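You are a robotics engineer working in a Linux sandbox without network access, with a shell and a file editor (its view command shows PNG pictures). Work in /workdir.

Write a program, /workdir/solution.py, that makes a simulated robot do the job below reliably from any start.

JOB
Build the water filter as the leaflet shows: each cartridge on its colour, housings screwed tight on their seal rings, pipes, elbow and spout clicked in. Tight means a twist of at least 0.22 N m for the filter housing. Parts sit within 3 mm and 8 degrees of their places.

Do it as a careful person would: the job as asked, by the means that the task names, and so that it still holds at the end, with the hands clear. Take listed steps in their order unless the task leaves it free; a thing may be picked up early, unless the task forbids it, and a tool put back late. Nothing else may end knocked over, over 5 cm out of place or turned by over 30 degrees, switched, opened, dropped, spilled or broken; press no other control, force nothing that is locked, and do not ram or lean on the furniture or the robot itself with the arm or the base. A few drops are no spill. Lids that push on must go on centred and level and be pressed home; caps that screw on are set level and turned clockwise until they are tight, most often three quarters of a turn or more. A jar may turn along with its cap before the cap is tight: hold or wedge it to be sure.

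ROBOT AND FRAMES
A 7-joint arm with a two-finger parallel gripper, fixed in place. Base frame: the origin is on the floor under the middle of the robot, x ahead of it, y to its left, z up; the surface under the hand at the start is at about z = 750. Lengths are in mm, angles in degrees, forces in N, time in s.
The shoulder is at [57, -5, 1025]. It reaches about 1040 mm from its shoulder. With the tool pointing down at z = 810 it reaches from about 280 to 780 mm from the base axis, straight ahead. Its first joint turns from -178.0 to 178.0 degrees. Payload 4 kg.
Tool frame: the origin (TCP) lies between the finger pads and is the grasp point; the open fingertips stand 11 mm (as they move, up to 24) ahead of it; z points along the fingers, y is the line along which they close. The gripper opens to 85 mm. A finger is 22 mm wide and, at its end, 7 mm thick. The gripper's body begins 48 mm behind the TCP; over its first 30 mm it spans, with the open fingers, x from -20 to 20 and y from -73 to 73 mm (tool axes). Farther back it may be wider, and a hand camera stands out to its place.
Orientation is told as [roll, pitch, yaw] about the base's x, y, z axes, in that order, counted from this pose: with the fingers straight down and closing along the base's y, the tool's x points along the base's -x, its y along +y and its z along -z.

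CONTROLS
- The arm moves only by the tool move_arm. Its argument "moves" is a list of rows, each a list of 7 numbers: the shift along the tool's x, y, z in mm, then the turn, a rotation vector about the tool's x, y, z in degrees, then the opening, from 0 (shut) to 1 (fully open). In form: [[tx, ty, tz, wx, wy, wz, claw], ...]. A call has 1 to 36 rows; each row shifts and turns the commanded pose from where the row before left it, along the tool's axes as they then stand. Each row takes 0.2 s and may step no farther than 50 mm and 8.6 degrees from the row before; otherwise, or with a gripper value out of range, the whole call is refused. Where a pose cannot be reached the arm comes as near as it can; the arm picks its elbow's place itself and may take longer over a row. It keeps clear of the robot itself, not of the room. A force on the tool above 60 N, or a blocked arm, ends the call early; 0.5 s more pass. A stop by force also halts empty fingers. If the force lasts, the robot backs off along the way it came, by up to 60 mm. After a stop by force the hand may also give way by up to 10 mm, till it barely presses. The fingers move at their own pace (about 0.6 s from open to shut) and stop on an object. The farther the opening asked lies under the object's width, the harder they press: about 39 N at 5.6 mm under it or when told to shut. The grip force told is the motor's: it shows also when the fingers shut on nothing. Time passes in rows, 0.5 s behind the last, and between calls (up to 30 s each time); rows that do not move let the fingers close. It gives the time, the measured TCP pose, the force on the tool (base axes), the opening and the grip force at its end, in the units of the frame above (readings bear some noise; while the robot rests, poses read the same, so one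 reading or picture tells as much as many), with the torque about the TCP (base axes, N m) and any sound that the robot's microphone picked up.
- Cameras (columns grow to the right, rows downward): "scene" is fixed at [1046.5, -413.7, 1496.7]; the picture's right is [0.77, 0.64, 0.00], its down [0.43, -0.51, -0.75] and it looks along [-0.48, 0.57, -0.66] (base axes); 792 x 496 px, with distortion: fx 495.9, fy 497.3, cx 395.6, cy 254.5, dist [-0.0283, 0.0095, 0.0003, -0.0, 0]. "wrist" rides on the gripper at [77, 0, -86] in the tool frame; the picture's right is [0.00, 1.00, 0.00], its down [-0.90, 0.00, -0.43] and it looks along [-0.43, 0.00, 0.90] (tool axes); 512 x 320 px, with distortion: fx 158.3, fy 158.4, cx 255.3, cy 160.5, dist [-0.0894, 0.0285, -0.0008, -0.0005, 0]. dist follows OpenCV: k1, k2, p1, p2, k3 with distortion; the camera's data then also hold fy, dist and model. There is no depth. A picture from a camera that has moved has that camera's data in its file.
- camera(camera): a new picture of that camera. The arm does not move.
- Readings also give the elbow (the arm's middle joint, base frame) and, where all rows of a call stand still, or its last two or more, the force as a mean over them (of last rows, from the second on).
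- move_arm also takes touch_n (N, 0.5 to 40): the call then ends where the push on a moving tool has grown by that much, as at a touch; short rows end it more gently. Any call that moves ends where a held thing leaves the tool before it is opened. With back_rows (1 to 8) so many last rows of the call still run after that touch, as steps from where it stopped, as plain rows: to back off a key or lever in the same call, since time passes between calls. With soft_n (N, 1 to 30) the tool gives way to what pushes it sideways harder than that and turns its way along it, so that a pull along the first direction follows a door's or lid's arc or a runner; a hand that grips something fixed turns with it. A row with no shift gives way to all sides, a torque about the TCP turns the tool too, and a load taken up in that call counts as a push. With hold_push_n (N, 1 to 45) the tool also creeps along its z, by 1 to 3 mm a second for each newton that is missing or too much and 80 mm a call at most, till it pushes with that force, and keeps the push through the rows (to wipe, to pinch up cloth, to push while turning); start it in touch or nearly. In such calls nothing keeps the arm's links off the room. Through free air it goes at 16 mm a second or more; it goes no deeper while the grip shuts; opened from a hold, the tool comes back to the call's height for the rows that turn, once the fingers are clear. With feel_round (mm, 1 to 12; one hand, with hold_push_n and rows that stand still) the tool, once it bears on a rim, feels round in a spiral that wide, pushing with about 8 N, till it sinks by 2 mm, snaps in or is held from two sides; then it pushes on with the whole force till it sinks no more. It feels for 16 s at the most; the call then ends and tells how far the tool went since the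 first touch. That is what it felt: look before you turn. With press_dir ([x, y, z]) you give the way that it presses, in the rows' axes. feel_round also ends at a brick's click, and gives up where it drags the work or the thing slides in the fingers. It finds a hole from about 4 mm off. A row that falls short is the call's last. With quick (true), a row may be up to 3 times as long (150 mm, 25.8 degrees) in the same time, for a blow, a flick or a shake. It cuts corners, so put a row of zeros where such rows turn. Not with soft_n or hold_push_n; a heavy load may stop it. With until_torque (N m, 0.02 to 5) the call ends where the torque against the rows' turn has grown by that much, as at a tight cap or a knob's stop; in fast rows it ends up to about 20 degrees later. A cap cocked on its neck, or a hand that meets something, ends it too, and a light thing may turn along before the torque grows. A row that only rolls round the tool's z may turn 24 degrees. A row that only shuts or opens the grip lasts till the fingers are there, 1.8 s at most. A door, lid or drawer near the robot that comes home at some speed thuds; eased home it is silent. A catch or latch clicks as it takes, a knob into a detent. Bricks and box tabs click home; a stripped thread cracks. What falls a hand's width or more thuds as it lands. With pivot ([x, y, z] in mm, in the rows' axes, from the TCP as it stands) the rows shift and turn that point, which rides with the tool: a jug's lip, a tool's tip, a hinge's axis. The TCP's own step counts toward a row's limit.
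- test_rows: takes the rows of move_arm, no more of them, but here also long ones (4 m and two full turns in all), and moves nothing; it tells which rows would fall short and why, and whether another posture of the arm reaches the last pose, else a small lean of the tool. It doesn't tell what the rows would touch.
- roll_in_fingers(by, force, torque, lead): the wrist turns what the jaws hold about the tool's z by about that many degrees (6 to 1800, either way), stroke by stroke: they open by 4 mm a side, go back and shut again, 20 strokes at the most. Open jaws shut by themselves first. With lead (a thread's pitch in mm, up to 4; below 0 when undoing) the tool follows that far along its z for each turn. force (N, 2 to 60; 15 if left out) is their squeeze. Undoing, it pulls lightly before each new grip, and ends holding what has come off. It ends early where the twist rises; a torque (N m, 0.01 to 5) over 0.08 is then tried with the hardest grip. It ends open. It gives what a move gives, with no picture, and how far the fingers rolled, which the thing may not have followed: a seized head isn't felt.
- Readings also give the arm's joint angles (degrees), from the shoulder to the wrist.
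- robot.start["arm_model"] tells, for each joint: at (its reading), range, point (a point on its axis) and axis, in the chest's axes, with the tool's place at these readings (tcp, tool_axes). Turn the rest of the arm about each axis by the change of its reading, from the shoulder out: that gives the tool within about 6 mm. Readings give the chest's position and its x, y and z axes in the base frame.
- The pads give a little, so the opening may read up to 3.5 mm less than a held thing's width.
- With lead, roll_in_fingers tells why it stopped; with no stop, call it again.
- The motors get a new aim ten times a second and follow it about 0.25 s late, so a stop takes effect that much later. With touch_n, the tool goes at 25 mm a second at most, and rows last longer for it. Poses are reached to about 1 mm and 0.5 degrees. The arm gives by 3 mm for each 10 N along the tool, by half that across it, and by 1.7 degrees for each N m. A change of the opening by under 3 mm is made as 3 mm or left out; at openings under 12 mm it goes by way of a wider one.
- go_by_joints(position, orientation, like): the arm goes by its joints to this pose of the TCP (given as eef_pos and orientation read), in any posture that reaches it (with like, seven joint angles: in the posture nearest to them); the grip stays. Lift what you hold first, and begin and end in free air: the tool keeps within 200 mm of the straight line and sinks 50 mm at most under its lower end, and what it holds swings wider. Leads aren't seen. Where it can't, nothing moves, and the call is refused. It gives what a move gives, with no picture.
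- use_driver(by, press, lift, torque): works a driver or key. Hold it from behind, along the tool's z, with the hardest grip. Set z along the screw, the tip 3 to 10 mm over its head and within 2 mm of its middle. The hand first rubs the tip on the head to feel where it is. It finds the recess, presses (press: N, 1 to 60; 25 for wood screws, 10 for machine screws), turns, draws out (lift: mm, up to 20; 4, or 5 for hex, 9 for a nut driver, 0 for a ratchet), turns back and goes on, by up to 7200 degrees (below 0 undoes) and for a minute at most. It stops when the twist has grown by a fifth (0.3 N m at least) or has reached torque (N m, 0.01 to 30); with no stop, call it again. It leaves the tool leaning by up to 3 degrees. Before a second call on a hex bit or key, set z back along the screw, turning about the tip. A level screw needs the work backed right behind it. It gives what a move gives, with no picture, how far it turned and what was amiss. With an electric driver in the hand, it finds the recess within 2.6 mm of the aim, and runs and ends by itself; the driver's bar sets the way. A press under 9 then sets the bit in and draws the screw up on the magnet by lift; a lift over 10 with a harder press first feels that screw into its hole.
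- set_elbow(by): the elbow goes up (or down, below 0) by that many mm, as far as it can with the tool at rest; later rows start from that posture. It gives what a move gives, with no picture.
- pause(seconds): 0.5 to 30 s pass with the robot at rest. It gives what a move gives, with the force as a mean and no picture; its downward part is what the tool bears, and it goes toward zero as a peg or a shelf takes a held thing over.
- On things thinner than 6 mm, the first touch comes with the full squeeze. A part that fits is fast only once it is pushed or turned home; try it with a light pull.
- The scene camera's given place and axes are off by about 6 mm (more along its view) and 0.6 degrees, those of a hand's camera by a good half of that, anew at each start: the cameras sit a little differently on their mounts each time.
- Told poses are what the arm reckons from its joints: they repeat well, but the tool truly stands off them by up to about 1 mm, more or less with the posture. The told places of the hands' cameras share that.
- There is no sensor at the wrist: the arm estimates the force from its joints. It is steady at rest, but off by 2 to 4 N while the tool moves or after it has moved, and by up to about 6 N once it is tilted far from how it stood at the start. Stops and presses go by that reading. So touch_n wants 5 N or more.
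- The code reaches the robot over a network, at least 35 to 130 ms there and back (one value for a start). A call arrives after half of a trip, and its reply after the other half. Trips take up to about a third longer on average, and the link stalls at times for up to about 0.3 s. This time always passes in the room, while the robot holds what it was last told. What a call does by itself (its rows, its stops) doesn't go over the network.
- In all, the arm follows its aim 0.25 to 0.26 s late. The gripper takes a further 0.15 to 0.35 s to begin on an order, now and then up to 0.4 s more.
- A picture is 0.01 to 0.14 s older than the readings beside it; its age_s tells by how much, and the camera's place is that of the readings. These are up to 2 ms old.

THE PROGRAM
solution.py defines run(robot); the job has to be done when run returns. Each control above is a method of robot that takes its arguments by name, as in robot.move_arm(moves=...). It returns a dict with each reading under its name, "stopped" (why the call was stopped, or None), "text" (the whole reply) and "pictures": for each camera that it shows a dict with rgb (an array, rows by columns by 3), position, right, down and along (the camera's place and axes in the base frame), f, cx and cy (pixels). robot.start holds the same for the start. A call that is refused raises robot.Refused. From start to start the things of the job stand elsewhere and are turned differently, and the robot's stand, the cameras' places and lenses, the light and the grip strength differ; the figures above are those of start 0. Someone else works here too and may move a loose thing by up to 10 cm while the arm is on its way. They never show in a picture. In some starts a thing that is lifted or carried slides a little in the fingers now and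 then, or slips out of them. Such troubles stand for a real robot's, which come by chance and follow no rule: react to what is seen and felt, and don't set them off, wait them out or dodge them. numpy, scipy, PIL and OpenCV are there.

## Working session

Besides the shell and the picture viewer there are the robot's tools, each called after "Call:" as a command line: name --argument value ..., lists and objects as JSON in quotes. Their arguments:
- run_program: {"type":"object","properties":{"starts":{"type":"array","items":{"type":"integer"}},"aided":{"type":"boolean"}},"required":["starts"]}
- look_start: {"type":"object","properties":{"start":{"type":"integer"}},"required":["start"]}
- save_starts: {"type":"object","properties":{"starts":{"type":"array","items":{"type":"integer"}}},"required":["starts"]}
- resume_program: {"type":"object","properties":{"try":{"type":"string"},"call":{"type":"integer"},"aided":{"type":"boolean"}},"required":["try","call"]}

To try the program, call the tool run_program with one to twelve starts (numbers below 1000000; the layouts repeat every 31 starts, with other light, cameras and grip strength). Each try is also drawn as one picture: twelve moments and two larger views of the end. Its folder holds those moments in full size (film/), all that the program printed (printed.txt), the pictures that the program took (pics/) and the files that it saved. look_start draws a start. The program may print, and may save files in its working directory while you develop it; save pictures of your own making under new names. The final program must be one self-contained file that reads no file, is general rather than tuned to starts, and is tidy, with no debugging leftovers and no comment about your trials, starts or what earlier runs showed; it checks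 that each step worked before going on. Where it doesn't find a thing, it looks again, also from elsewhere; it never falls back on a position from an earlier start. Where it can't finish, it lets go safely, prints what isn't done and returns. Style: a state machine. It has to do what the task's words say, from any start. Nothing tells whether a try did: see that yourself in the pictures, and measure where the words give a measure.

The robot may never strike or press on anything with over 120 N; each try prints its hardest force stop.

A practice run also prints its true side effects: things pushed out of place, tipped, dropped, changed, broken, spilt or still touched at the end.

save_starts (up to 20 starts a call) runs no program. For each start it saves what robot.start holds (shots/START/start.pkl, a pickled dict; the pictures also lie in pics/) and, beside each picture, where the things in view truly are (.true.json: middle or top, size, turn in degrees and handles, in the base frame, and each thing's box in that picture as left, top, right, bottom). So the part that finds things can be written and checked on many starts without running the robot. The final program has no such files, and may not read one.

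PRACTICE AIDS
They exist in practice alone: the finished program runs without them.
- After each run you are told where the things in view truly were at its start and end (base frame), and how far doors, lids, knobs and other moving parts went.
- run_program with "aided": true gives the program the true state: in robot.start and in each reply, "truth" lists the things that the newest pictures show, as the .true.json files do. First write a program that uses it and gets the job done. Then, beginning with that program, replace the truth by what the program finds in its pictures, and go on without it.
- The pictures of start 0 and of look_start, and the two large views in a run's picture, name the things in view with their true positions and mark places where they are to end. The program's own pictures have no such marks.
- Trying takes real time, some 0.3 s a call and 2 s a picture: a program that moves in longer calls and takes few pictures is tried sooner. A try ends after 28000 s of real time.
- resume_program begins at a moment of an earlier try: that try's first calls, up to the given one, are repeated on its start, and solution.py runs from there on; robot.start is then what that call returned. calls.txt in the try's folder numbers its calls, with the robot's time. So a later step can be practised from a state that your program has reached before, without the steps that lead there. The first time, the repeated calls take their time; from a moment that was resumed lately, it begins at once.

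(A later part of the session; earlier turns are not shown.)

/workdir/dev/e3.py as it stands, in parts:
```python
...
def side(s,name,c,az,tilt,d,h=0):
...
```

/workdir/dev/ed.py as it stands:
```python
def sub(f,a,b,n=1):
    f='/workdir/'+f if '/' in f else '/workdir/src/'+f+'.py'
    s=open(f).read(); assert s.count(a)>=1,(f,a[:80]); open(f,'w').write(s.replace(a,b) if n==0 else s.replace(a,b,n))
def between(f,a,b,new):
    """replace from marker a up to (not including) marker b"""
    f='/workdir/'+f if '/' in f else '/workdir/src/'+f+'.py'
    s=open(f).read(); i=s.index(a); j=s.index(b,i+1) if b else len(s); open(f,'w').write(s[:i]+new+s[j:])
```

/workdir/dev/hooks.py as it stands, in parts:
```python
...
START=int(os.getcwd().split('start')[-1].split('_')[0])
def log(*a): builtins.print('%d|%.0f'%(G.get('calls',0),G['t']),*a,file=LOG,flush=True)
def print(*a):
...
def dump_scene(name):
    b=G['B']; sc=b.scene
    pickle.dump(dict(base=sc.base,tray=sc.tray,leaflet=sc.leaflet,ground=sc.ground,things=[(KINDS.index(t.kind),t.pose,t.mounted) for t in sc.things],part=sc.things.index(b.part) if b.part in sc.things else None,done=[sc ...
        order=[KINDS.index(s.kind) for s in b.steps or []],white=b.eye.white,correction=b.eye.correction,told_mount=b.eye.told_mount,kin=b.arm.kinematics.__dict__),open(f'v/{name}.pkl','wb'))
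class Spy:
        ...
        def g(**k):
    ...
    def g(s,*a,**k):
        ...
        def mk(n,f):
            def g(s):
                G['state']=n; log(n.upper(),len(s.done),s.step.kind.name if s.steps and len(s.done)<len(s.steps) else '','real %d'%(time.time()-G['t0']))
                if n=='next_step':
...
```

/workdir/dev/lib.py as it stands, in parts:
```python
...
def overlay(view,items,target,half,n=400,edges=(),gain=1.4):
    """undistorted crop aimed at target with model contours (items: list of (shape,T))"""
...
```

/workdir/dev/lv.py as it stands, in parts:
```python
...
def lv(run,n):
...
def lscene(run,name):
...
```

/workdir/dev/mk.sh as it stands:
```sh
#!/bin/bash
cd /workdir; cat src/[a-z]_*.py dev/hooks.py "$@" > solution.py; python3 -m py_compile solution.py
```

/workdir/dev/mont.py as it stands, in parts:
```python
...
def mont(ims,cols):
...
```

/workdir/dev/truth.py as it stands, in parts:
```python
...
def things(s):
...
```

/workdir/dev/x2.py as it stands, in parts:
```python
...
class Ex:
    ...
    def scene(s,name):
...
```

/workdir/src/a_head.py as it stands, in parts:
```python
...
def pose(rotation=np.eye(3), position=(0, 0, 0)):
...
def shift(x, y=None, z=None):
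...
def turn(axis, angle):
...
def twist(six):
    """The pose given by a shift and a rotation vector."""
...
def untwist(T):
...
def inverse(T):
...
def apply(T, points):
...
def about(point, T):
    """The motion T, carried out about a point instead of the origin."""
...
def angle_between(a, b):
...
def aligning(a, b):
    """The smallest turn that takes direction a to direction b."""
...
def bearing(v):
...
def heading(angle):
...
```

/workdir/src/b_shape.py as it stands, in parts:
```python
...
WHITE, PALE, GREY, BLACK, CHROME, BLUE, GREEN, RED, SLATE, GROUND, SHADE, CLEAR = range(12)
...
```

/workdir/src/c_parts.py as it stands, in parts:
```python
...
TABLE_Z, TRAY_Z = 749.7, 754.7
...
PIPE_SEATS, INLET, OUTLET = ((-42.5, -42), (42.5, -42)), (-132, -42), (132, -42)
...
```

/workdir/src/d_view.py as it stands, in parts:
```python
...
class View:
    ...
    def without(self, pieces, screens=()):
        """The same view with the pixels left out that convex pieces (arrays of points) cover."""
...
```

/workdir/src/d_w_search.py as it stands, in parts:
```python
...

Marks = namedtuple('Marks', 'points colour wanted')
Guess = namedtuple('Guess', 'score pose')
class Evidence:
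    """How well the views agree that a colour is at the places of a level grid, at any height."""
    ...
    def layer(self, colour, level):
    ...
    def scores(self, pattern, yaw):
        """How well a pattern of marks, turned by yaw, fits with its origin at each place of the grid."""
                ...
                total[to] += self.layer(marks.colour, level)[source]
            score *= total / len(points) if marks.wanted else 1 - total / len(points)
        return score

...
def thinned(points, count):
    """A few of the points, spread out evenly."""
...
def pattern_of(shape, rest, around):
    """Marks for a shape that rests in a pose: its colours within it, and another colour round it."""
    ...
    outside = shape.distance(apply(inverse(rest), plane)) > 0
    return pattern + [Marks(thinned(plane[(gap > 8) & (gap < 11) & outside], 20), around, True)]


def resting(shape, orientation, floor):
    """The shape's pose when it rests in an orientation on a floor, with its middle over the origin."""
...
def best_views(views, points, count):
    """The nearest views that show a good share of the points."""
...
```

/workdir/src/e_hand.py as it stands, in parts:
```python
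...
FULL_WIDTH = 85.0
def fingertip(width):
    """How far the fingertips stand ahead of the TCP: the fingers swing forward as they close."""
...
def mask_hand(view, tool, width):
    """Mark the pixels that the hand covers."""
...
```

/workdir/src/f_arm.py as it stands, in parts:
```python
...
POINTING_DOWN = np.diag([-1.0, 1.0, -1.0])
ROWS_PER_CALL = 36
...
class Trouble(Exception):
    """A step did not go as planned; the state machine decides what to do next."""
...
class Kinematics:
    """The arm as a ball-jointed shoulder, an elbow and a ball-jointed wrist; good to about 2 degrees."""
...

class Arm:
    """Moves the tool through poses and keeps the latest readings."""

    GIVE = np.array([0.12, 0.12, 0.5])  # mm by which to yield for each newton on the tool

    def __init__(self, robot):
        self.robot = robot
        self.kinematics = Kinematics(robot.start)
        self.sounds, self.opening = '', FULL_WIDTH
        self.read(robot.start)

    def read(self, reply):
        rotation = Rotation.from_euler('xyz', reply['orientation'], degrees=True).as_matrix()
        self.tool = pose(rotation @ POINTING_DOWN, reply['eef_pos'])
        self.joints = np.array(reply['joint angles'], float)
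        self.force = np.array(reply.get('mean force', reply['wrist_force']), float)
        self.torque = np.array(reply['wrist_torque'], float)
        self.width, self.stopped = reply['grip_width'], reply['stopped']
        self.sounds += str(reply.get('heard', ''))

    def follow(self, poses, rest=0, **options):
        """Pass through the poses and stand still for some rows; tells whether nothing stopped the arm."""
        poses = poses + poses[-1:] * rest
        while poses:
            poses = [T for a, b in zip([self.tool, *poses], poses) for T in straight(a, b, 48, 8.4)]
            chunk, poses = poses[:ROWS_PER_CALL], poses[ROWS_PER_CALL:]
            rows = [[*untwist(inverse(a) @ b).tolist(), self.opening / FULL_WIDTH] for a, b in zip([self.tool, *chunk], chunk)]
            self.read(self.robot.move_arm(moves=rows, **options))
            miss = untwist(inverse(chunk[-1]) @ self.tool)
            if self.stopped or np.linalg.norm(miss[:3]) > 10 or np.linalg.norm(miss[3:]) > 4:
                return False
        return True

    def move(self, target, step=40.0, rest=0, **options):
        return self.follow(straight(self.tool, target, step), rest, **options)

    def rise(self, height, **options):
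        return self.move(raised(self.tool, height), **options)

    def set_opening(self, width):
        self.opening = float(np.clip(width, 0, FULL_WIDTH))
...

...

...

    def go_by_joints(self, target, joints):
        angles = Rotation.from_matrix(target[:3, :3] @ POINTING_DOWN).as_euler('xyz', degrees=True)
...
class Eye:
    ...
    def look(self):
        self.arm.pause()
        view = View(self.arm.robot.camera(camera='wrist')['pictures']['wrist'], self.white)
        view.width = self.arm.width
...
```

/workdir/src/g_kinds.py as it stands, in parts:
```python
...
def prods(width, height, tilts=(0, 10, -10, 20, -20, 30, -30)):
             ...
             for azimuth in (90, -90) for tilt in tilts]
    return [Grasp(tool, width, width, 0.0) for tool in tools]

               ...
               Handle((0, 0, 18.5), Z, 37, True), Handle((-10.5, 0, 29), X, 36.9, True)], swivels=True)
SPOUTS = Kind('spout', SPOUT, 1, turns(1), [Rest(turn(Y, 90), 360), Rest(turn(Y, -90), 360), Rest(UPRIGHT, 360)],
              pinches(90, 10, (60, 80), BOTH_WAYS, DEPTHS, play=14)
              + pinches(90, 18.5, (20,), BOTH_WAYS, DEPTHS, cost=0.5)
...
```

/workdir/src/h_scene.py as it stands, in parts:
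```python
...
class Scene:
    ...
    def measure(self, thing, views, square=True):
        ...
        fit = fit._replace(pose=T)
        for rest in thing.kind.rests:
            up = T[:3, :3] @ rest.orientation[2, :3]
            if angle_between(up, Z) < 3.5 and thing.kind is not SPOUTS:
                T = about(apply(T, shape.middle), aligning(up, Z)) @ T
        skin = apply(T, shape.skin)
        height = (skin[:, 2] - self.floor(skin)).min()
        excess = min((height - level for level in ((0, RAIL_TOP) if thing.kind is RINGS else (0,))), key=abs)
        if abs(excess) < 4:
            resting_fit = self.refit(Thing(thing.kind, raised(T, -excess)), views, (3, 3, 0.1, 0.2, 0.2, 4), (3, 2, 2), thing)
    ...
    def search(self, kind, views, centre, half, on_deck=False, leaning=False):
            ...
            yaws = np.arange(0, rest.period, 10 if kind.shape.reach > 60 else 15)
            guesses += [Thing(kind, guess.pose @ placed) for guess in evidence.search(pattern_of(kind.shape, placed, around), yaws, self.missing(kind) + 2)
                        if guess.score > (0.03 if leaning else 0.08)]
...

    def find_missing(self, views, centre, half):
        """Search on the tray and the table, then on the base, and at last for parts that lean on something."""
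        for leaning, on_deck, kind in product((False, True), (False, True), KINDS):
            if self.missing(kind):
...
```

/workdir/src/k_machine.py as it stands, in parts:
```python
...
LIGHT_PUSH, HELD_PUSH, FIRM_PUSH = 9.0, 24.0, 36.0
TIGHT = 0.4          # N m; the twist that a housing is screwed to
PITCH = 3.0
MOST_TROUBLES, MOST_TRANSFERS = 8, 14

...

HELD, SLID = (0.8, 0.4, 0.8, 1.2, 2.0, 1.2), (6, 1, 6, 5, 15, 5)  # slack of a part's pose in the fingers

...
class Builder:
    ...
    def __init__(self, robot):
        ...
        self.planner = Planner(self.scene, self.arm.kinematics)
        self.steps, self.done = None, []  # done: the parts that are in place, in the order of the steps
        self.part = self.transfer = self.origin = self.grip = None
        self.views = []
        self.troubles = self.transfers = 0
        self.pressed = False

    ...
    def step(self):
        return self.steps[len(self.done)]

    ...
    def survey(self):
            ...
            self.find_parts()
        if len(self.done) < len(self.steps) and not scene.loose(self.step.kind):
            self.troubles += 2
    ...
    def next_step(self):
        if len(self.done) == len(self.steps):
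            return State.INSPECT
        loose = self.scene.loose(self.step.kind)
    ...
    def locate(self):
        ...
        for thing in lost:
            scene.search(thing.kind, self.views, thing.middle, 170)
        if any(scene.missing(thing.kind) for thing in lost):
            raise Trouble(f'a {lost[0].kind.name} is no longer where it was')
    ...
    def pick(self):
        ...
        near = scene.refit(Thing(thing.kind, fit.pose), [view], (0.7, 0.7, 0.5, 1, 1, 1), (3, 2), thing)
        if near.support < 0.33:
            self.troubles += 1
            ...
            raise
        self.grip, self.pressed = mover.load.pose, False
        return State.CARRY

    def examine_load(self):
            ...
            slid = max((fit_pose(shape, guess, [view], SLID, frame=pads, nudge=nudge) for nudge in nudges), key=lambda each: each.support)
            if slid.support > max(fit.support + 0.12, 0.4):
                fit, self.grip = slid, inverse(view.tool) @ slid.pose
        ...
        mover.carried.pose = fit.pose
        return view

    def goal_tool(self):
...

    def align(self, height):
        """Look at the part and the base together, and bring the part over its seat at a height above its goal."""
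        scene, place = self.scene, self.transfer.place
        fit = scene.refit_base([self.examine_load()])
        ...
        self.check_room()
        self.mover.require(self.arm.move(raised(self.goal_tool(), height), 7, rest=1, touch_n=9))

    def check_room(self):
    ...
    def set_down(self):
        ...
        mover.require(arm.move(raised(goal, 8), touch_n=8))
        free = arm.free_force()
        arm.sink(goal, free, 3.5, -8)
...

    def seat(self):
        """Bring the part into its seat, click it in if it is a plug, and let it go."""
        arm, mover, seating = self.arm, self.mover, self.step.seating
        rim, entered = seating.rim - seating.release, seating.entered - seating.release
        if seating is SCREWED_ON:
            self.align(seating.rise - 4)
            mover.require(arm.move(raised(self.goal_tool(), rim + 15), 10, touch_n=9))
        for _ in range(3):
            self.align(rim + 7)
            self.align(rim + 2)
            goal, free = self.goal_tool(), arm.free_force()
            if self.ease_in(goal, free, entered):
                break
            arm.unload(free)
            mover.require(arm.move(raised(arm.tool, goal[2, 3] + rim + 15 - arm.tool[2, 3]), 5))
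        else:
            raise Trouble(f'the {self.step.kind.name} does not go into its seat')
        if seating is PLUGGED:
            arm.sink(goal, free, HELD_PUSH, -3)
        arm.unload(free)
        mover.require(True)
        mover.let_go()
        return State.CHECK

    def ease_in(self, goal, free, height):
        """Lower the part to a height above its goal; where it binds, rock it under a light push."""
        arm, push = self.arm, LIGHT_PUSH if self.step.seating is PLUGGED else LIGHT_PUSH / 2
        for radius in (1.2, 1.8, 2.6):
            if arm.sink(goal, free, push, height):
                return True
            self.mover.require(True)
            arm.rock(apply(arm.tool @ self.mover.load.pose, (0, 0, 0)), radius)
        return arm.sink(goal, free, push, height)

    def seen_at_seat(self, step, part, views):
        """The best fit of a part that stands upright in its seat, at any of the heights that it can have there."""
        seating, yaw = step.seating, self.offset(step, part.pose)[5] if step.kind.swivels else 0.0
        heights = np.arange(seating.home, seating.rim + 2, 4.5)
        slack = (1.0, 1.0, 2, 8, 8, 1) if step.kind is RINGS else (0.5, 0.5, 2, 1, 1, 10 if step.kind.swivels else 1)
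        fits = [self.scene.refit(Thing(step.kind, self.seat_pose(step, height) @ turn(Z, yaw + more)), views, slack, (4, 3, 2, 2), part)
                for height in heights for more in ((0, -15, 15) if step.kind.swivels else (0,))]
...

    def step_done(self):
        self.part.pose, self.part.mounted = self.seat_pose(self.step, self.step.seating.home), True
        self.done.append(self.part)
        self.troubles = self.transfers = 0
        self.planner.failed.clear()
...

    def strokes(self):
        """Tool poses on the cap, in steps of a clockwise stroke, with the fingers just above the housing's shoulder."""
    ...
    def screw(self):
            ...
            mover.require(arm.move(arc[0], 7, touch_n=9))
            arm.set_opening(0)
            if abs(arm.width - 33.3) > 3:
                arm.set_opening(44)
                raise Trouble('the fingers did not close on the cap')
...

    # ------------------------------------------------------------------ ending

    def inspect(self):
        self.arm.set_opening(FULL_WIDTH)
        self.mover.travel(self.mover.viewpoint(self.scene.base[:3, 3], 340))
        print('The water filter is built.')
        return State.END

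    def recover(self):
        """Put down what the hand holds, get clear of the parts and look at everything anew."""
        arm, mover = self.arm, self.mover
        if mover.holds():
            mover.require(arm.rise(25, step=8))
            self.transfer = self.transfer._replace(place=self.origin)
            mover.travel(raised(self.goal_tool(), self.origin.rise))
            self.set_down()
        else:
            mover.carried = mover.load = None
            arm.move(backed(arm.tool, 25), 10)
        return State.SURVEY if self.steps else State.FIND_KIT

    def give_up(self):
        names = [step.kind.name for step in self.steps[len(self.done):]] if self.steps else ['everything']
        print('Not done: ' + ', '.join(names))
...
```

View /workdir/dev/z.png

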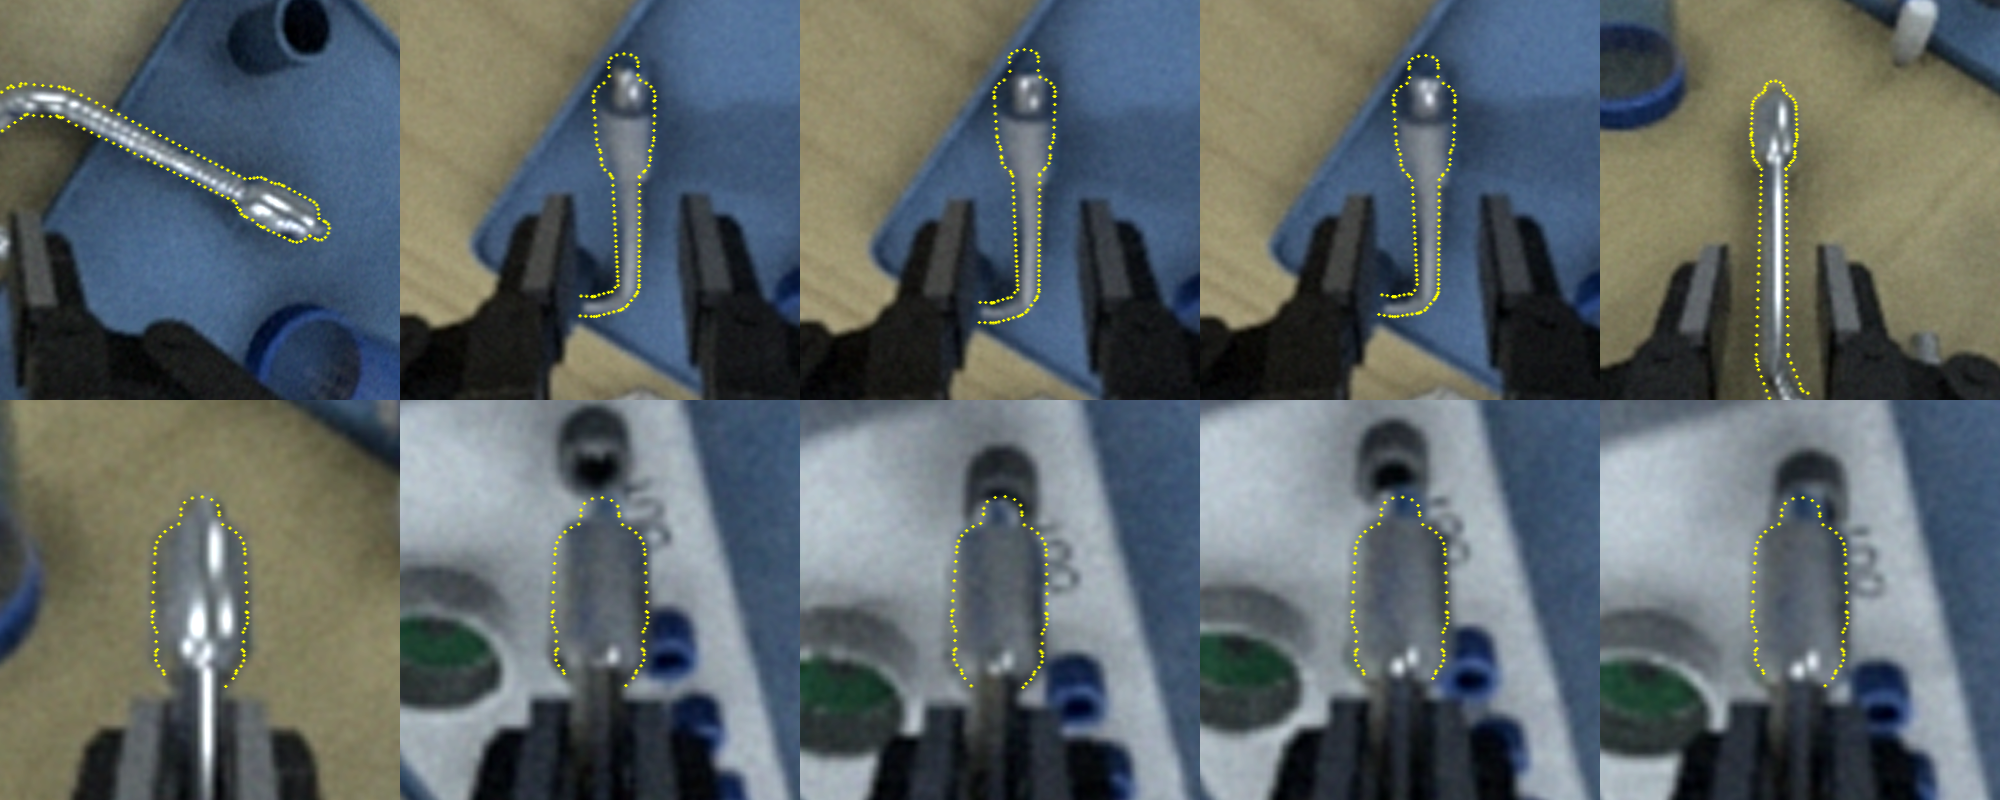

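```bash
cd /workdir && cat > /tmp/e2.py <<'E'
import sys; sys.path.insert(0,'dev')
from ed import *
f='src/f_arm.py'
between(f,'class Arm:','    def go_by_joints','''class Arm:
    """Moves the tool through poses and keeps the latest readings.

    `tool` is the measured pose and `aim` the commanded one. At rest in free air the aim is set to the measured pose,
    so that the next move makes up for the arm's standing error.
    """

    GIVE = np.array([0.12, 0.12, 0.5])  # mm by which to yield for each newton on the tool

    def __init__(self, robot):
        self.robot = robot
        self.kinematics = Kinematics(robot.start)
        self.sounds, self.opening = '', FULL_WIDTH
        self.read(robot.start)

    def read(self, reply, aim=None):
        rotation = Rotation.from_euler('xyz', reply['orientation'], degrees=True).as_matrix()
        self.tool = pose(rotation @ POINTING_DOWN, reply['eef_pos'])
        self.joints = np.array(reply['joint angles'], float)
        self.force = np.array(reply.get('mean force', reply['wrist_force']), float)
        self.torque = np.array(reply['wrist_torque'], float)
        self.width, self.stopped = reply['grip_width'], reply['stopped']
        self.aim = self.tool if aim is None or self.stopped else aim
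        self.sounds += str(reply.get('heard', ''))

    def follow(self, poses, rest=0, **options):
        """Pass through the poses and stand still for some rows; tells whether the tool got there unhindered."""
        poses = [T for a, b in zip([self.aim, *poses], poses + poses[-1:] * rest) for T in straight(a, b, 48, 8.4)] + poses[-1:] * rest
        while poses:
            chunk, poses = poses[:ROWS_PER_CALL], poses[ROWS_PER_CALL:]
            rows = [[*untwist(inverse(a) @ b).tolist(), self.opening / FULL_WIDTH] for a, b in zip([self.aim, *chunk], chunk)]
            self.read(self.robot.move_arm(moves=rows, **options), chunk[-1])
            miss = untwist(inverse(chunk[-1]) @ self.tool)
            if self.stopped or np.linalg.norm(miss[:3]) > 10 or np.linalg.norm(miss[3:]) > 4:
                self.aim = self.aim if np.linalg.norm(self.force) > 10 else self.tool
                return False
        return True

    def move(self, target, step=40.0, rest=0, **options):
        arrived = self.follow(straight(self.aim, target, step), rest, **options)
        brushed = self.opening > 0 and 'left the tool' in (self.stopped or '')
        return self.follow(straight(self.aim, target, step), rest, **options) if brushed else arrived

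    def rise(self, height, **options):
        return self.move(raised(self.aim, height), **options)

    def set_opening(self, width):
        self.opening = float(np.clip(width, 0, FULL_WIDTH))
        self.follow([self.aim])

    def settle(self):
        """Come to rest in free air; returns the force that is read there."""
        self.read(self.robot.pause(seconds=0.5))
        return self.force

    def unload(self, free):
        """Yield until the tool hardly presses."""
        for _ in range(4):
            if self.force[2] - free[2] < 3:
                return
            self.move(shift(self.GIVE * (self.force - free - Z)) @ self.aim, 4, rest=2)

    def sink(self, goal, free, firmest, until):
        """Go down in short steps, yielding sideways, until the tool is so far above the goal or pushes that hard."""
        heard = len(self.sounds)
        for _ in range(24):
            load = self.force - free
            if self.tool[2, 3] - goal[2, 3] < until or load[2] > firmest or 'snap' in self.sounds[heard:]:
                break
            self.move(shift(*self.GIVE[:2] * load[:2] * (load[2] > 2.5), -3) @ self.aim, rest=2)
        return self.tool[2, 3] - goal[2, 3] < until

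    def rock(self, pivot, radius):
        """Circle round and twist a little, to ease what the tool holds into an opening."""
        circle = [about(pivot, shift(radius * heading(angle)) @ turn(Z, 1.5 * heading(2 * angle)[1])) for angle in range(0, 721, 60)]
        self.follow([T @ self.aim for T in circle] + [self.aim], rest=2)

''')
sub(f,"poses = [T for a, b in zip([self.aim, *poses], poses + poses[-1:] * rest) for T in straight(a, b, 48, 8.4)] + poses[-1:] * rest",
      "poses = [T for a, b in zip([self.aim, *poses], poses) for T in straight(a, b, 48, 8.4)] + poses[-1:] * rest")
sub(f,"        self.arm.pause()\n        view","        self.arm.settle()\n        view")
f='src/j_move.py'
sub(f,"        arm.set_opening(0)\n        arm.pause()\n","        arm.set_opening(0)\n        arm.follow([arm.aim], rest=1)\n")
f='src/g_kinds.py'
sub(f,"return [Grasp(tool, width, width, 0.0) for tool in tools]","return [Grasp(tool, width, width + 6, 0.0) for tool in tools]")
sub(f,"[Rest(turn(Y, 90), 360), Rest(turn(Y, -90), 360), Rest(UPRIGHT, 360)],\n              pinches(90, 10","[Rest(turn(Y, 92.4), 360), Rest(turn(Y, -92.4), 360), Rest(UPRIGHT, 360)],\n              pinches(90, 10")
f='src/h_scene.py'
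between(f,"        for rest in thing.kind.rests:\n            up =","        skin = apply(T, shape.skin)\n        height",'''        for rest in thing.kind.rests:
            up = T[:3, :3] @ rest.orientation[2, :3]
            if angle_between(up, Z) < (5 if thing.kind is SPOUTS else 3.5):
                T = about(apply(T, shape.middle), aligning(up, Z)) @ T
''')
sub(f,"if abs(excess) < 4:","if abs(excess) < (2.5 if thing.kind is SPOUTS else 4):")

f='src/k_machine.py'
sub(f,"arm.free_force()","arm.settle()",0)
sub(f,"TIGHT = 0.4          # N m; the twist that a housing is screwed to\nPITCH = 3.0\n",
 "TIGHT, TIGHT_ENOUGH = 0.4, 0.28  # N m; the twist that a housing is screwed to, and the least that counts\nPITCH, STROKE_STEP = 3.0, 7.5\nCAP_WIDTH, CAP_GRIP = 33.8, 108.5  # the height of the fingertips on the cap leaves the housing's shoulder free\n")
sub(f,"HELD, SLID = ","RETRY_OFFSETS = ((0, 0), (2.2, 0), (-2.2, 0), (0, 2), (0, -2), (4.5, 0), (-4.5, 0))  # along and across the line of sight\nHELD, SLID = ")
sub(f,"self.steps, self.done = None, []  # done: the parts that are in place, in the order of the steps","self.steps, self.done = None, []  # the steps that are left, and (step, part) for those that are done")
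sub(f,"return self.steps[len(self.done)]","return self.steps[0]")
sub(f,"if len(self.done) < len(self.steps) and not scene.loose","if self.steps and not scene.loose")
sub(f,"        if len(self.done) == len(self.steps):\n","        if not self.steps:\n")
sub(f,"            scene.search(thing.kind, self.views, thing.middle, 170)\n","            scene.find_missing(self.views, thing.middle, 170, [thing.kind])\n")
sub(f,"if near.support < 0.33:","if near.support < 0.33 and near.sought > 15:")
between(f,"            if slid.support > max(","        return view\n",'''            if slid.support > max(fit.support + 0.15, LIKELY):
                fit, self.grip = slid, inverse(view.tool) @ slid.pose
        if fit.support > LIKELY:
            mover.load = mover.load._replace(pose=inverse(view.tool) @ fit.pose)
        mover.carried.pose = view.tool @ mover.load.pose
''')
between(f,"    def align(self, height):","        scene, place =",'''    def align(self, height, offset=(0, 0)):
        """Look at the part and the base together, and bring the part over its seat at a height above its goal."""
''')
sub(f,"        self.mover.require(self.arm.move(raised(self.goal_tool(), height), 7, rest=1, touch_n=9))\n",
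'''        sight = bearing(place.pose[:3, 3] - (self.arm.tool @ self.eye.mount)[:3, 3])
        self.mover.require(self.arm.move(shift(apply(turn(Z, sight), (*offset, height))) @ self.goal_tool(), 7, rest=1, touch_n=9))
''')
between(f,"    def seat(self):","    def seen_at_seat(",'''    def seat(self):
        """Bring the part into its seat and let it go; where it does not go in, try again a little to the side."""
        arm, mover, seating = self.arm, self.mover, self.step.seating
        rim = seating.rim - seating.release
        if seating is SCREWED_ON:
            self.align(seating.rise - 4)
            mover.require(arm.move(raised(self.goal_tool(), rim + 15), 10, touch_n=9))
        self.align(rim + 9)
        for offset in RETRY_OFFSETS:
            self.align(rim + 3.5, offset)
            goal, free = self.goal_tool(), arm.settle()
            seated = self.lower_in(goal, free)
            arm.unload(free)
            mover.require(True)
            if seated:
                mover.let_go()
                return State.CHECK
            mover.require(arm.move(raised(arm.tool, goal[2, 3] + rim + 9 - arm.tool[2, 3]), 5))
        raise Trouble(f'the {self.step.kind.name} does not go into its seat')

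    def lower_in(self, goal, free):
        """Lower the part, rocking it under a light push where it binds, and click it in if it is a plug."""
        arm, seating = self.arm, self.step.seating
        if seating is SLIPPED_ON:  # the inner finger lands on the neck, and the ring drops from there
            return arm.sink(goal, free, 2.5, -1) or arm.tool[2, 3] - goal[2, 3] < 4
        push, entered = LIGHT_PUSH if seating is PLUGGED else LIGHT_PUSH / 2, seating.entered - seating.release
        for radius in (1.2, 1.8):
            if not arm.sink(goal, free, push, entered):
                self.mover.require(True)
                arm.rock((arm.tool @ self.mover.load.pose)[:3, 3], radius)
        if not arm.sink(goal, free, push, entered):
            return False
        if seating is PLUGGED:
            if arm.sink(goal, free, 5, 1.5) and 'snap' not in arm.sounds and arm.force[2] - free[2] < 4:
                return False  # no seal resists: the stem has gone past the socket
            if 'snap' not in arm.sounds:
                arm.sink(goal, free, HELD_PUSH, -3)
        return True

''')
between(f,"    def step_done(self):","        self.troubles = self.transfers = 0",'''    def step_done(self):
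        self.part.pose, self.part.mounted = self.seat_pose(self.step, self.step.seating.home), True
        self.done.append((self.steps.pop(0), self.part))
''')
sub(f,"        self.grip, self.pressed = mover.load.pose, False\n","        self.grip, self.pressed, arm.sounds = mover.load.pose, False, ''\n")
between(f,"    def strokes(self):","    # ------------------------------------------------------------------ ending",'''    def stroke(self):
        """Tool poses on the cap of the tight housing, in steps of a clockwise stroke; the tool leans if it has to."""
        room, centre = self.planner.room(self.part), self.seat_pose(self.step, SCREWED_ON.home + CAP_GRIP)[:3, 3]

        def free(T):
            return room.hand_gap(T, CAP_WIDTH + 12) > 0 and self.arm.kinematics.solve(T, raised(T, 20)) is not None

        for lean in (0, 8, 15, 22, 30):
            grip = shift(0, 0, 11 * np.sin(np.radians(lean))) @ backed(pointing((0, 0, 0), 0, lean), fingertip(CAP_WIDTH))
            left, right = (list(takewhile(free, [shift(centre) @ turn(Z, bearing(centre) + side * angle) @ grip
                                                 for angle in np.arange(0, 128, STROKE_STEP)])) for side in (1, -1))
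            if len(left) + len(right) > 16:
                return left[::-1] + right[1:]
        raise Trouble('the housing cannot be reached')

    def release_twist(self):
        """Wind the arm up against the cap a little; tells by how much the twist falls when the fingers then open."""
        arm = self.arm
        arm.move(about(self.part.pose[:3, 3], turn(Z, -1.0)) @ arm.aim, rest=3)
        held = arm.torque[2]
        arm.set_opening(CAP_WIDTH + 12)
        return held - arm.torque[2]

    def screw(self):
        """Turn the housing clockwise, stroke by stroke and following its thread down, until it takes the twist."""
        arm, mover, step = self.arm, self.mover, self.step
        self.count_attempt(3)
        arc, height, tight = self.stroke(), max(self.offset(step, self.part.pose)[2], 0.0), False
        arm.set_opening(CAP_WIDTH + 12)
        mover.travel(raised(arc[0], height + 24))
        arm.settle()
        turned, stops = 0.0, 0
        while not tight and turned < 1700 and stops < 5:
            mover.require(arm.move(raised(arc[0], height), 7, touch_n=9) or arm.tool[2, 3] < arc[0][2, 3] + height + 5)
            arm.set_opening(0)
            if abs(arm.width - CAP_WIDTH) > 3.5:
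                arm.set_opening(CAP_WIDTH + 12)
                raise Trouble('the fingers did not close on the cap')
            heights = np.maximum(height - PITCH * STROKE_STEP / 360 * np.arange(len(arc)), 0)
            stopped = not arm.follow([raised(T, h - 1) for T, h in zip(arc, heights)][1:], until_torque=TIGHT)
            reached = int(np.argmin([np.linalg.norm(untwist(inverse(T) @ arm.tool)[3:]) for T in arc]))
            turned, stops, height = turned + STROKE_STEP * reached, stops + stopped, heights[reached]
            if stopped:
                tight = self.release_twist() > TIGHT_ENOUGH
            else:
                arm.set_opening(CAP_WIDTH + 12)
            if not tight:
                mover.require(arm.follow([raised(T, height + 5) for T in arc[reached::-1]]))
        mover.require(arm.rise(35, step=12))
        fit = self.seen_at_seat(step, self.part, self.look_at_seat(step))
        self.part.pose = fit.pose
        if fit.support < 0.35:
            raise Trouble('the housing is not on its neck')
        return self.step_done() if tight and self.offset(step, fit.pose)[2] < 2.8 else State.SCREW

''')
between(f,"    def inspect(self):","    def recover(self):",'''    def inspect(self):
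        """See that the parts that show are still as they should be, and take the hand clear."""
        self.arm.set_opening(FULL_WIDTH)
        for at in (INLET, OUTLET):
            step, part = next((step, part) for step, part in self.done if step.at == at)
            fit = self.seen_at_seat(step, part, self.look_at_seat(step))
            miss = self.offset(step, fit.pose)
            if fit.support < 0.35 or abs(miss[5]) > 5 or miss[2] > 3:
                self.inspections += 1
                self.done.remove((step, part))
                self.steps.append(step)
                self.part, part.pose, part.mounted, self.pressed = part, fit.pose, False, False
                return State.CHECK if self.inspections < 4 else State.GIVE_UP
        self.mover.travel(self.mover.viewpoint(self.scene.base[:3, 3], 380))
        print('The water filter is built.')
        return State.END

''')
sub(f,"self.troubles = self.transfers = 0\n        self.pressed","self.troubles = self.transfers = self.inspections = 0\n        self.pressed")
sub(f,"return State.SURVEY if self.steps else State.FIND_KIT","return State.FIND_KIT if self.steps is None else State.SURVEY")
sub(f,"names = [step.kind.name for step in self.steps[len(self.done):]] if self.steps else ['everything']","names = ['everything'] if self.steps is None else [step.kind.name for step in self.steps] or ['the last inspection']")
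f='src/h_scene.py'
sub(f,"def find_missing(self, views, centre, half):","def find_missing(self, views, centre, half, kinds=KINDS):")
sub(f,"product((False, True), (False, True), KINDS)","product((False, True), (False, True), kinds)")
f='dev/hooks.py'
sub(f,"done=[sc.things.index(t) for t in b.done]","done=[sc.things.index(t) for _,t in b.done]")
sub(f,"s.step.kind.name if s.steps and len(s.done)<len(s.steps) else ''","s.step.kind.name if s.steps else ''")
E
python3 /tmp/e2.py && grep -n "pause\|free_force" src/*.py; cat > dev/v2.py <<'E'
MOST_TROUBLES=2
def give_up(s):
    print('SKIP',s.step.kind.name if s.steps else '')
    if not s.steps or G['t']>2200: return State.END
    try: s.recover()
    except Trouble as t: print('recover',t); s.mover.carried=s.mover.load=None; s.arm.set_opening(85)
    s.steps.pop(0); s.troubles=s.transfers=0; G['skipped']=1
    return State.SURVEY
Builder.give_up=give_up
_rt=Builder.release_twist
def rt(s):
    arm=s.arm; m=[arm.torque[2]]
    if START%2==0:
        for k in range(6):
            arm.move(about(s.part.pose[:3, 3], turn(Z, -.4)) @ arm.aim, rest=3); m.append(arm.torque[2])
            if m[-1]-m[0]>.45: break
        arm.set_opening(46); r=m[-1]-arm.torque[2]; log(' curve',np.round(np.array(m)-arm.torque[2],2).tolist())
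    else: r=_rt(s)
    log(' twist %.2f'%r); return r
Builder.release_twist=rt
def hook(s):
    if G['t']>2200: return True
    if not s.steps and G.get('skipped'): return True
G['hook']=hook
E
dev/mk.sh dev/v2.py; cat > dev/t.py <<'E'
exec(open('/workdir/dev/lv.py').read().split("if __name__")[0])
import re
r='014_start22'
L=open(f'/workdir/runs/{r}/log.txt').read().split('\n')
i=[k for k,l in enumerate(L) if 'MISSING' in l][0]
ns=[int(l.split()[-1]) for l in L[:i] if ' view ' in l][-10:]; print(ns,L[i])
V=[lv(r,n) for n in ns]; sc,kin,_,d=lscene(r,'step0'); known=list(sc.things); sc.base=V[0].d['base']
sc.things=[t for t in known if t.kind is HOUSINGS]
for kind in CARTRIDGES:
    t=[t for t in known if t.kind is kind][0]; f=sc.refit(t,V,(4,4,4,10,10,8)); print(kind.name,t.middle,f.support,apply(f.pose,kind.shape.middle))
    ev=Evidence([v.without(sc.fixtures()) for v in V],sc.tray[:3,3],600); pl=resting(kind.shape,UPRIGHT,TRAY_Z-1)
    print([(round(g.score,2),g.pose[:2,3]) for g in ev.search(pattern_of(kind.shape,pl,GROUND),[0],3)])
cv2.imwrite('dev/z.png',mont([overlay(v,[],np.array([420,545,800.]),130,n=300) for v in V[:5]],5))
E
python3 dev/t.py
```

```text
src/f_arm.py:158:        self.read(self.robot.pause(seconds=0.5))
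[7, 8, 9, 10, 11, 12, 13, 14, 15, 16] 49|65  search sediment cartridge [] MISSINGTraceback (most recent call last):
  File "/workdir/dev/t.py", line 10, in <module>
    t=[t for t in known if t.kind is kind][0]; f=sc.refit(t,V,(4,4,4,10,10,8)); print(kind.name,t.middle,f.support,apply(f.pose,kind.shape.middle))
      ~~~~~~~~~~~~~~~~~~~~~~~~~~~~~~~~~~~~^^^
IndexError: list index out of range
```

View /workdir/dev/z.png

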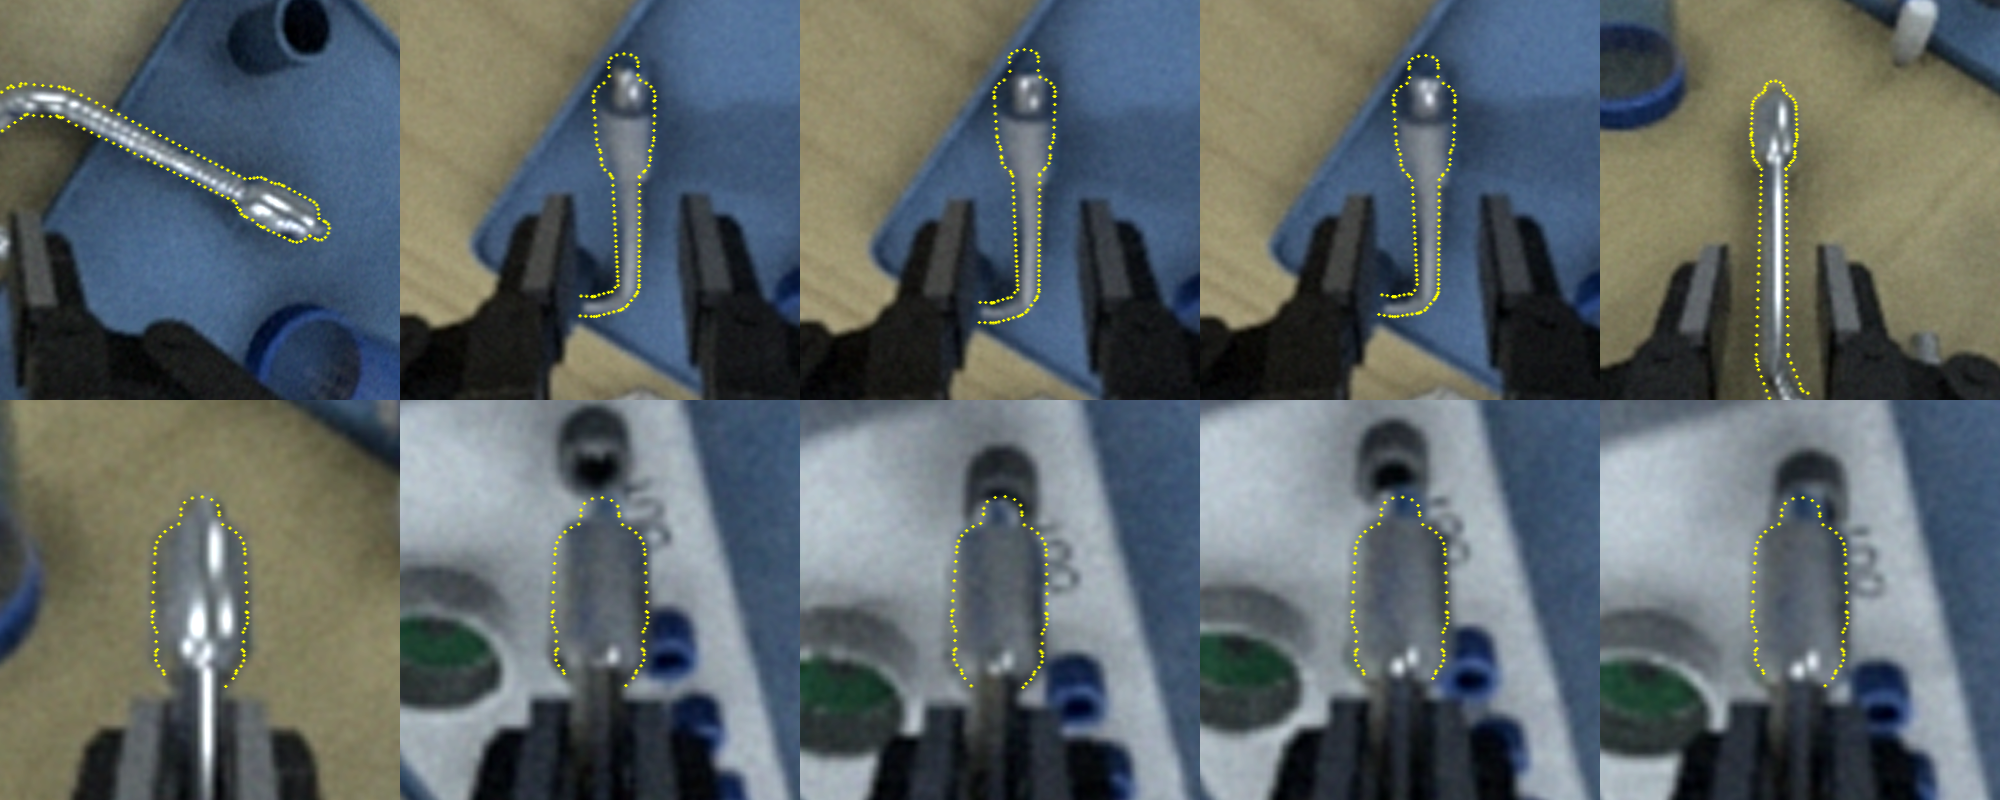

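```bash
cd /workdir && cat > dev/t.py <<'E'
exec(open('/workdir/dev/lv.py').read().split("if __name__")[0])
r='014_start22'
V=[lv(r,n) for n in range(2,17)]; sc,kin,_,d=lscene(r,'step0'); known=list(sc.things)
for v in V: v.pose=v.told@d['correction']; v.tool=v.told@inverse(d['told_mount']); mask_hand(v,v.tool,v.width)
sc.things=[t for t in known if t.kind is HOUSINGS]
TT=[t for t in things(22) if 'cartr' in t['name']]; print([(t['name'],t['centre']) for t in TT])
ims=[]
for kind in CARTRIDGES:
    c=[t for t in TT if kind.name.split()[0] in t['name']][0]['centre']
    t=Thing(kind,shift(c[0],c[1],TRAY_Z)); f=sc.refit(t,V,(4,4,4,10,10,8)); print(kind.name,t.middle,f.support,apply(f.pose,kind.shape.middle),sc.plausible(Thing(kind,f.pose)))
    ev=Evidence([v.without(sc.fixtures()) for v in V],sc.tray[:3,3],600); pl=resting(kind.shape,UPRIGHT,TRAY_Z-1)
    print([(round(g.score,2),g.pose[:2,3]) for g in ev.search(pattern_of(kind.shape,pl,GROUND),[0],3)])
    if kind is not CARTRIDGES[2]: ims+=[overlay(v,[(kind.shape,f.pose)],t.middle,110,n=300) for v in best_views(V,t.skin,5)]
cv2.imwrite('dev/z.png',mont(ims,5))
E
python3 dev/t.py
```

```text
[('sediment cartridge', [438.0, 581.0, 805.0]), ('carbon cartridge', [407.0, 512.0, 805.0]), ('mineral cartridge', [267.0, 480.0, 805.0])]
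sediment cartridge [438.  581.  804.2] 0.9744897208553609 [438.79 579.97 803.06] True
[(0.31, array([122.67, 452.33])), (0.29, array([ 92.67, 455.33])), (0.27, array([107.67, 440.33]))]
carbon cartridge [407.  512.  804.2] 0.7419189897230037 [408.22 511.49 801.98] True
[(0.47, array([191.67, 350.33])), (0.45, array([380.67, 182.33])), (0.43, array([419.67,  68.33]))]
mineral cartridge [267.  480.  804.2] 0.8303508538486277 [266.61 480.35 802.96] True
[(0.31, array([266.67, 482.33])), (0.31, array([251.67, 464.33])), (0.22, array([248.67, 485.33]))]
```

View /workdir/dev/z.png

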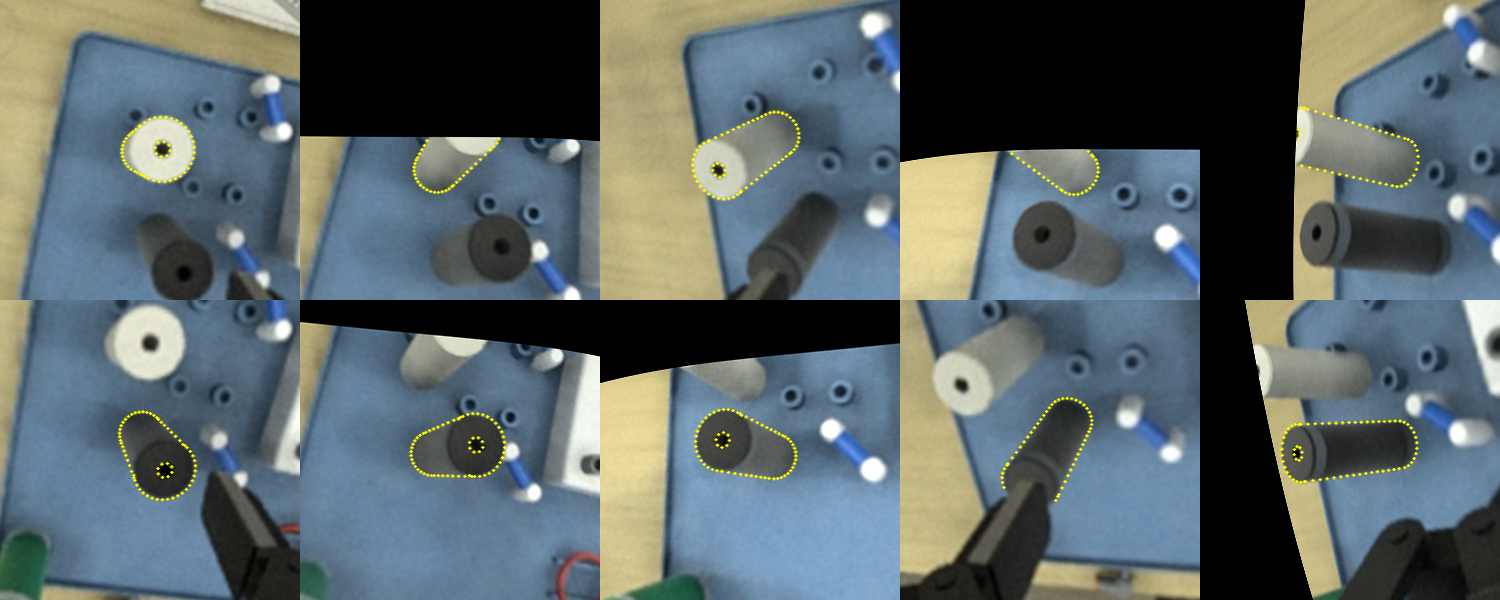

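```bash
cd /workdir && cat > /tmp/e3.py <<'E'
import sys; sys.path.insert(0,'dev')
from ed import *
f='src/d_w_search.py'
sub(f,"Marks = namedtuple('Marks', 'points colour wanted')","Marks = namedtuple('Marks', 'points colour wanted weight', defaults=[1.0])")
sub(f,"score *= total / len(points) if marks.wanted else 1 - total / len(points)","share = np.clip(total / len(points), 0, 1)\n            score *= (share if marks.wanted else 1 - share) ** marks.weight")
sub(f,"    return pattern + [Marks(thinned(plane[(gap > 8) & (gap < 11) & outside], 20), around, True)]",
"    border = thinned(plane[(gap > 8) & (gap < 11) & outside], 20)\n    sides = np.array_split(border[np.argsort(np.arctan2(border[:, 1], border[:, 0]))], 4)\n    return pattern + [Marks(side, around, True, 0.25) for side in sides]")
sub('src/h_scene.py',"self.missing(kind) + 2)","self.missing(kind) + (2 if leaning else 4))")
E
python3 /tmp/e3.py; cat > dev/t6.py <<'E'
# offline: first survey of logged runs against the truth.  t6.py run ...
exec(open('/workdir/dev/lv.py').read().split("if __name__")[0])
for r in sys.argv[1:]:
    s=int(r.split('start')[1])%31
    V=[lv(r,n) for n in range(2,17)]; sc,kin,_,d=lscene(r,'step0')
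    for v in V: v.pose=v.told@d['correction']; v.tool=v.told@inverse(d['told_mount']); mask_hand(v,v.tool,v.width)
    sc.things=[]; t0=time.time(); sc.find_missing(V,sc.tray[:3,3],600)
    C=np.array([t['centre'] for t in things(s)],float)
    print(r,'%.0fs'%(time.time()-t0),'missing',[k.name for k in KINDS if sc.missing(k)],'off',[(t.kind.name,t.middle) for t in sc.things if np.linalg.norm(C-t.middle,axis=1).min()>5])
E
python3 dev/t6.py 014_start22 014_start0 014_start6 014_start16 & python3 dev/t6.py 010_start26 010_start29 010_start0 010_start6; wait
```

```text
010_start26 14s missing [] off []
010_start29 15s missing [] off [('housing', array([ 805.09, -234.21,  783.77]))]
010_start0 26s missing ['sediment cartridge', 'carbon cartridge'] off []
010_start6 15s missing [] off []
014_start22 28s missing ['sediment cartridge', 'carbon cartridge'] off [('spout', array([776.75,  16.36, 759.38]))]
014_start0 27s missing ['sediment cartridge', 'carbon cartridge'] off []
014_start6 16s missing [] off []
014_start16 17s missing [] off []
```

```bash
cd /workdir && cat > dev/t.py <<'E'
exec(open('/workdir/dev/lv.py').read().split("if __name__")[0])
ims=[]
for r,s in (('014_start22',22),('014_start0',0)):
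    V=[lv(r,n) for n in range(2,17)]; sc,kin,_,d=lscene(r,'step0'); known=list(sc.things)
    for v in V: v.pose=v.told@d['correction']; v.tool=v.told@inverse(d['told_mount']); mask_hand(v,v.tool,v.width)
    sc.things=[t for t in known if t.kind is HOUSINGS]
    TT=[t for t in things(s) if 'cartr' in t['name']]
    for kind in CARTRIDGES[:2]:
        c=[t for t in TT if kind.name.split()[0] in t['name']][0]['centre']
        ev=Evidence([v.without(sc.fixtures()) for v in V],sc.tray[:3,3],600); pl=resting(kind.shape,UPRIGHT,TRAY_Z-1); P=pattern_of(kind.shape,pl,GROUND)
        i,j=np.rint((np.array(c[:2])-ev.corner)/ev.step).astype(int)
        print(c,[round(float(ev.scores([m._replace(weight=1)],0)[i,j]),2) for m in P],[(round(g.score,2),g.pose[:2,3].round()) for g in ev.search(P,[0],5)])
        im=cv2.cvtColor(np.uint8(ev.scores(P,0)*400),8); cv2.circle(im,(j,i),8,(0,0,255)); ims.append(im)
        ims.append(cv2.cvtColor(np.uint8(ev.layer(kind.shape.colour[0],134)*255),8))
print([t['centre'] for t in things(22) if 'spout' in t['name']],[t['centre'] for t in things(29) if 'hous' in t['name']])
cv2.imwrite('dev/z.png',mont(ims,4))
E
python3 dev/t.py
```

```text
[438.0, 581.0, 805.0] [0.75, 0.17, 0.02, 0.25, 0.23] [(0.31, array([123., 452.])), (0.27, array([105., 446.])), (0.27, array([120., 434.])), (0.26, array([453., 896.])), (0.25, array([549., -19.]))]
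[407.0, 512.0, 805.0] [0.8, 0.2, 0.05, 0.07, 0.11] [(0.45, array([192., 350.])), (0.44, array([381., 182.])), (0.42, array([420.,  68.])), (0.41, array([372., 164.])), (0.41, array([213., 374.]))]
[415.0, 374.0, 805.0] [0.83, 0.34, 0.21, 0.23, 0.11] [(0.28, array([ 700., -132.])), (0.27, array([862.,  57.])), (0.25, array([205., 378.])), (0.25, array([448., 828.])), (0.24, array([535.,   9.]))]
[383.0, 532.0, 805.0] [0.87, 0.35, 0.29, 0.41, 0.52] [(0.45, array([397.,  27.])), (0.44, array([202., 327.])), (0.42, array([376.,  15.])), (0.41, array([355., 144.])), (0.41, array([190., 312.]))]
[[924.0, 241.0, 767.0]] [[687.0, 126.0, 818.0], [584.0, 38.0, 818.0], [675.0, -67.0, 818.0]]
```

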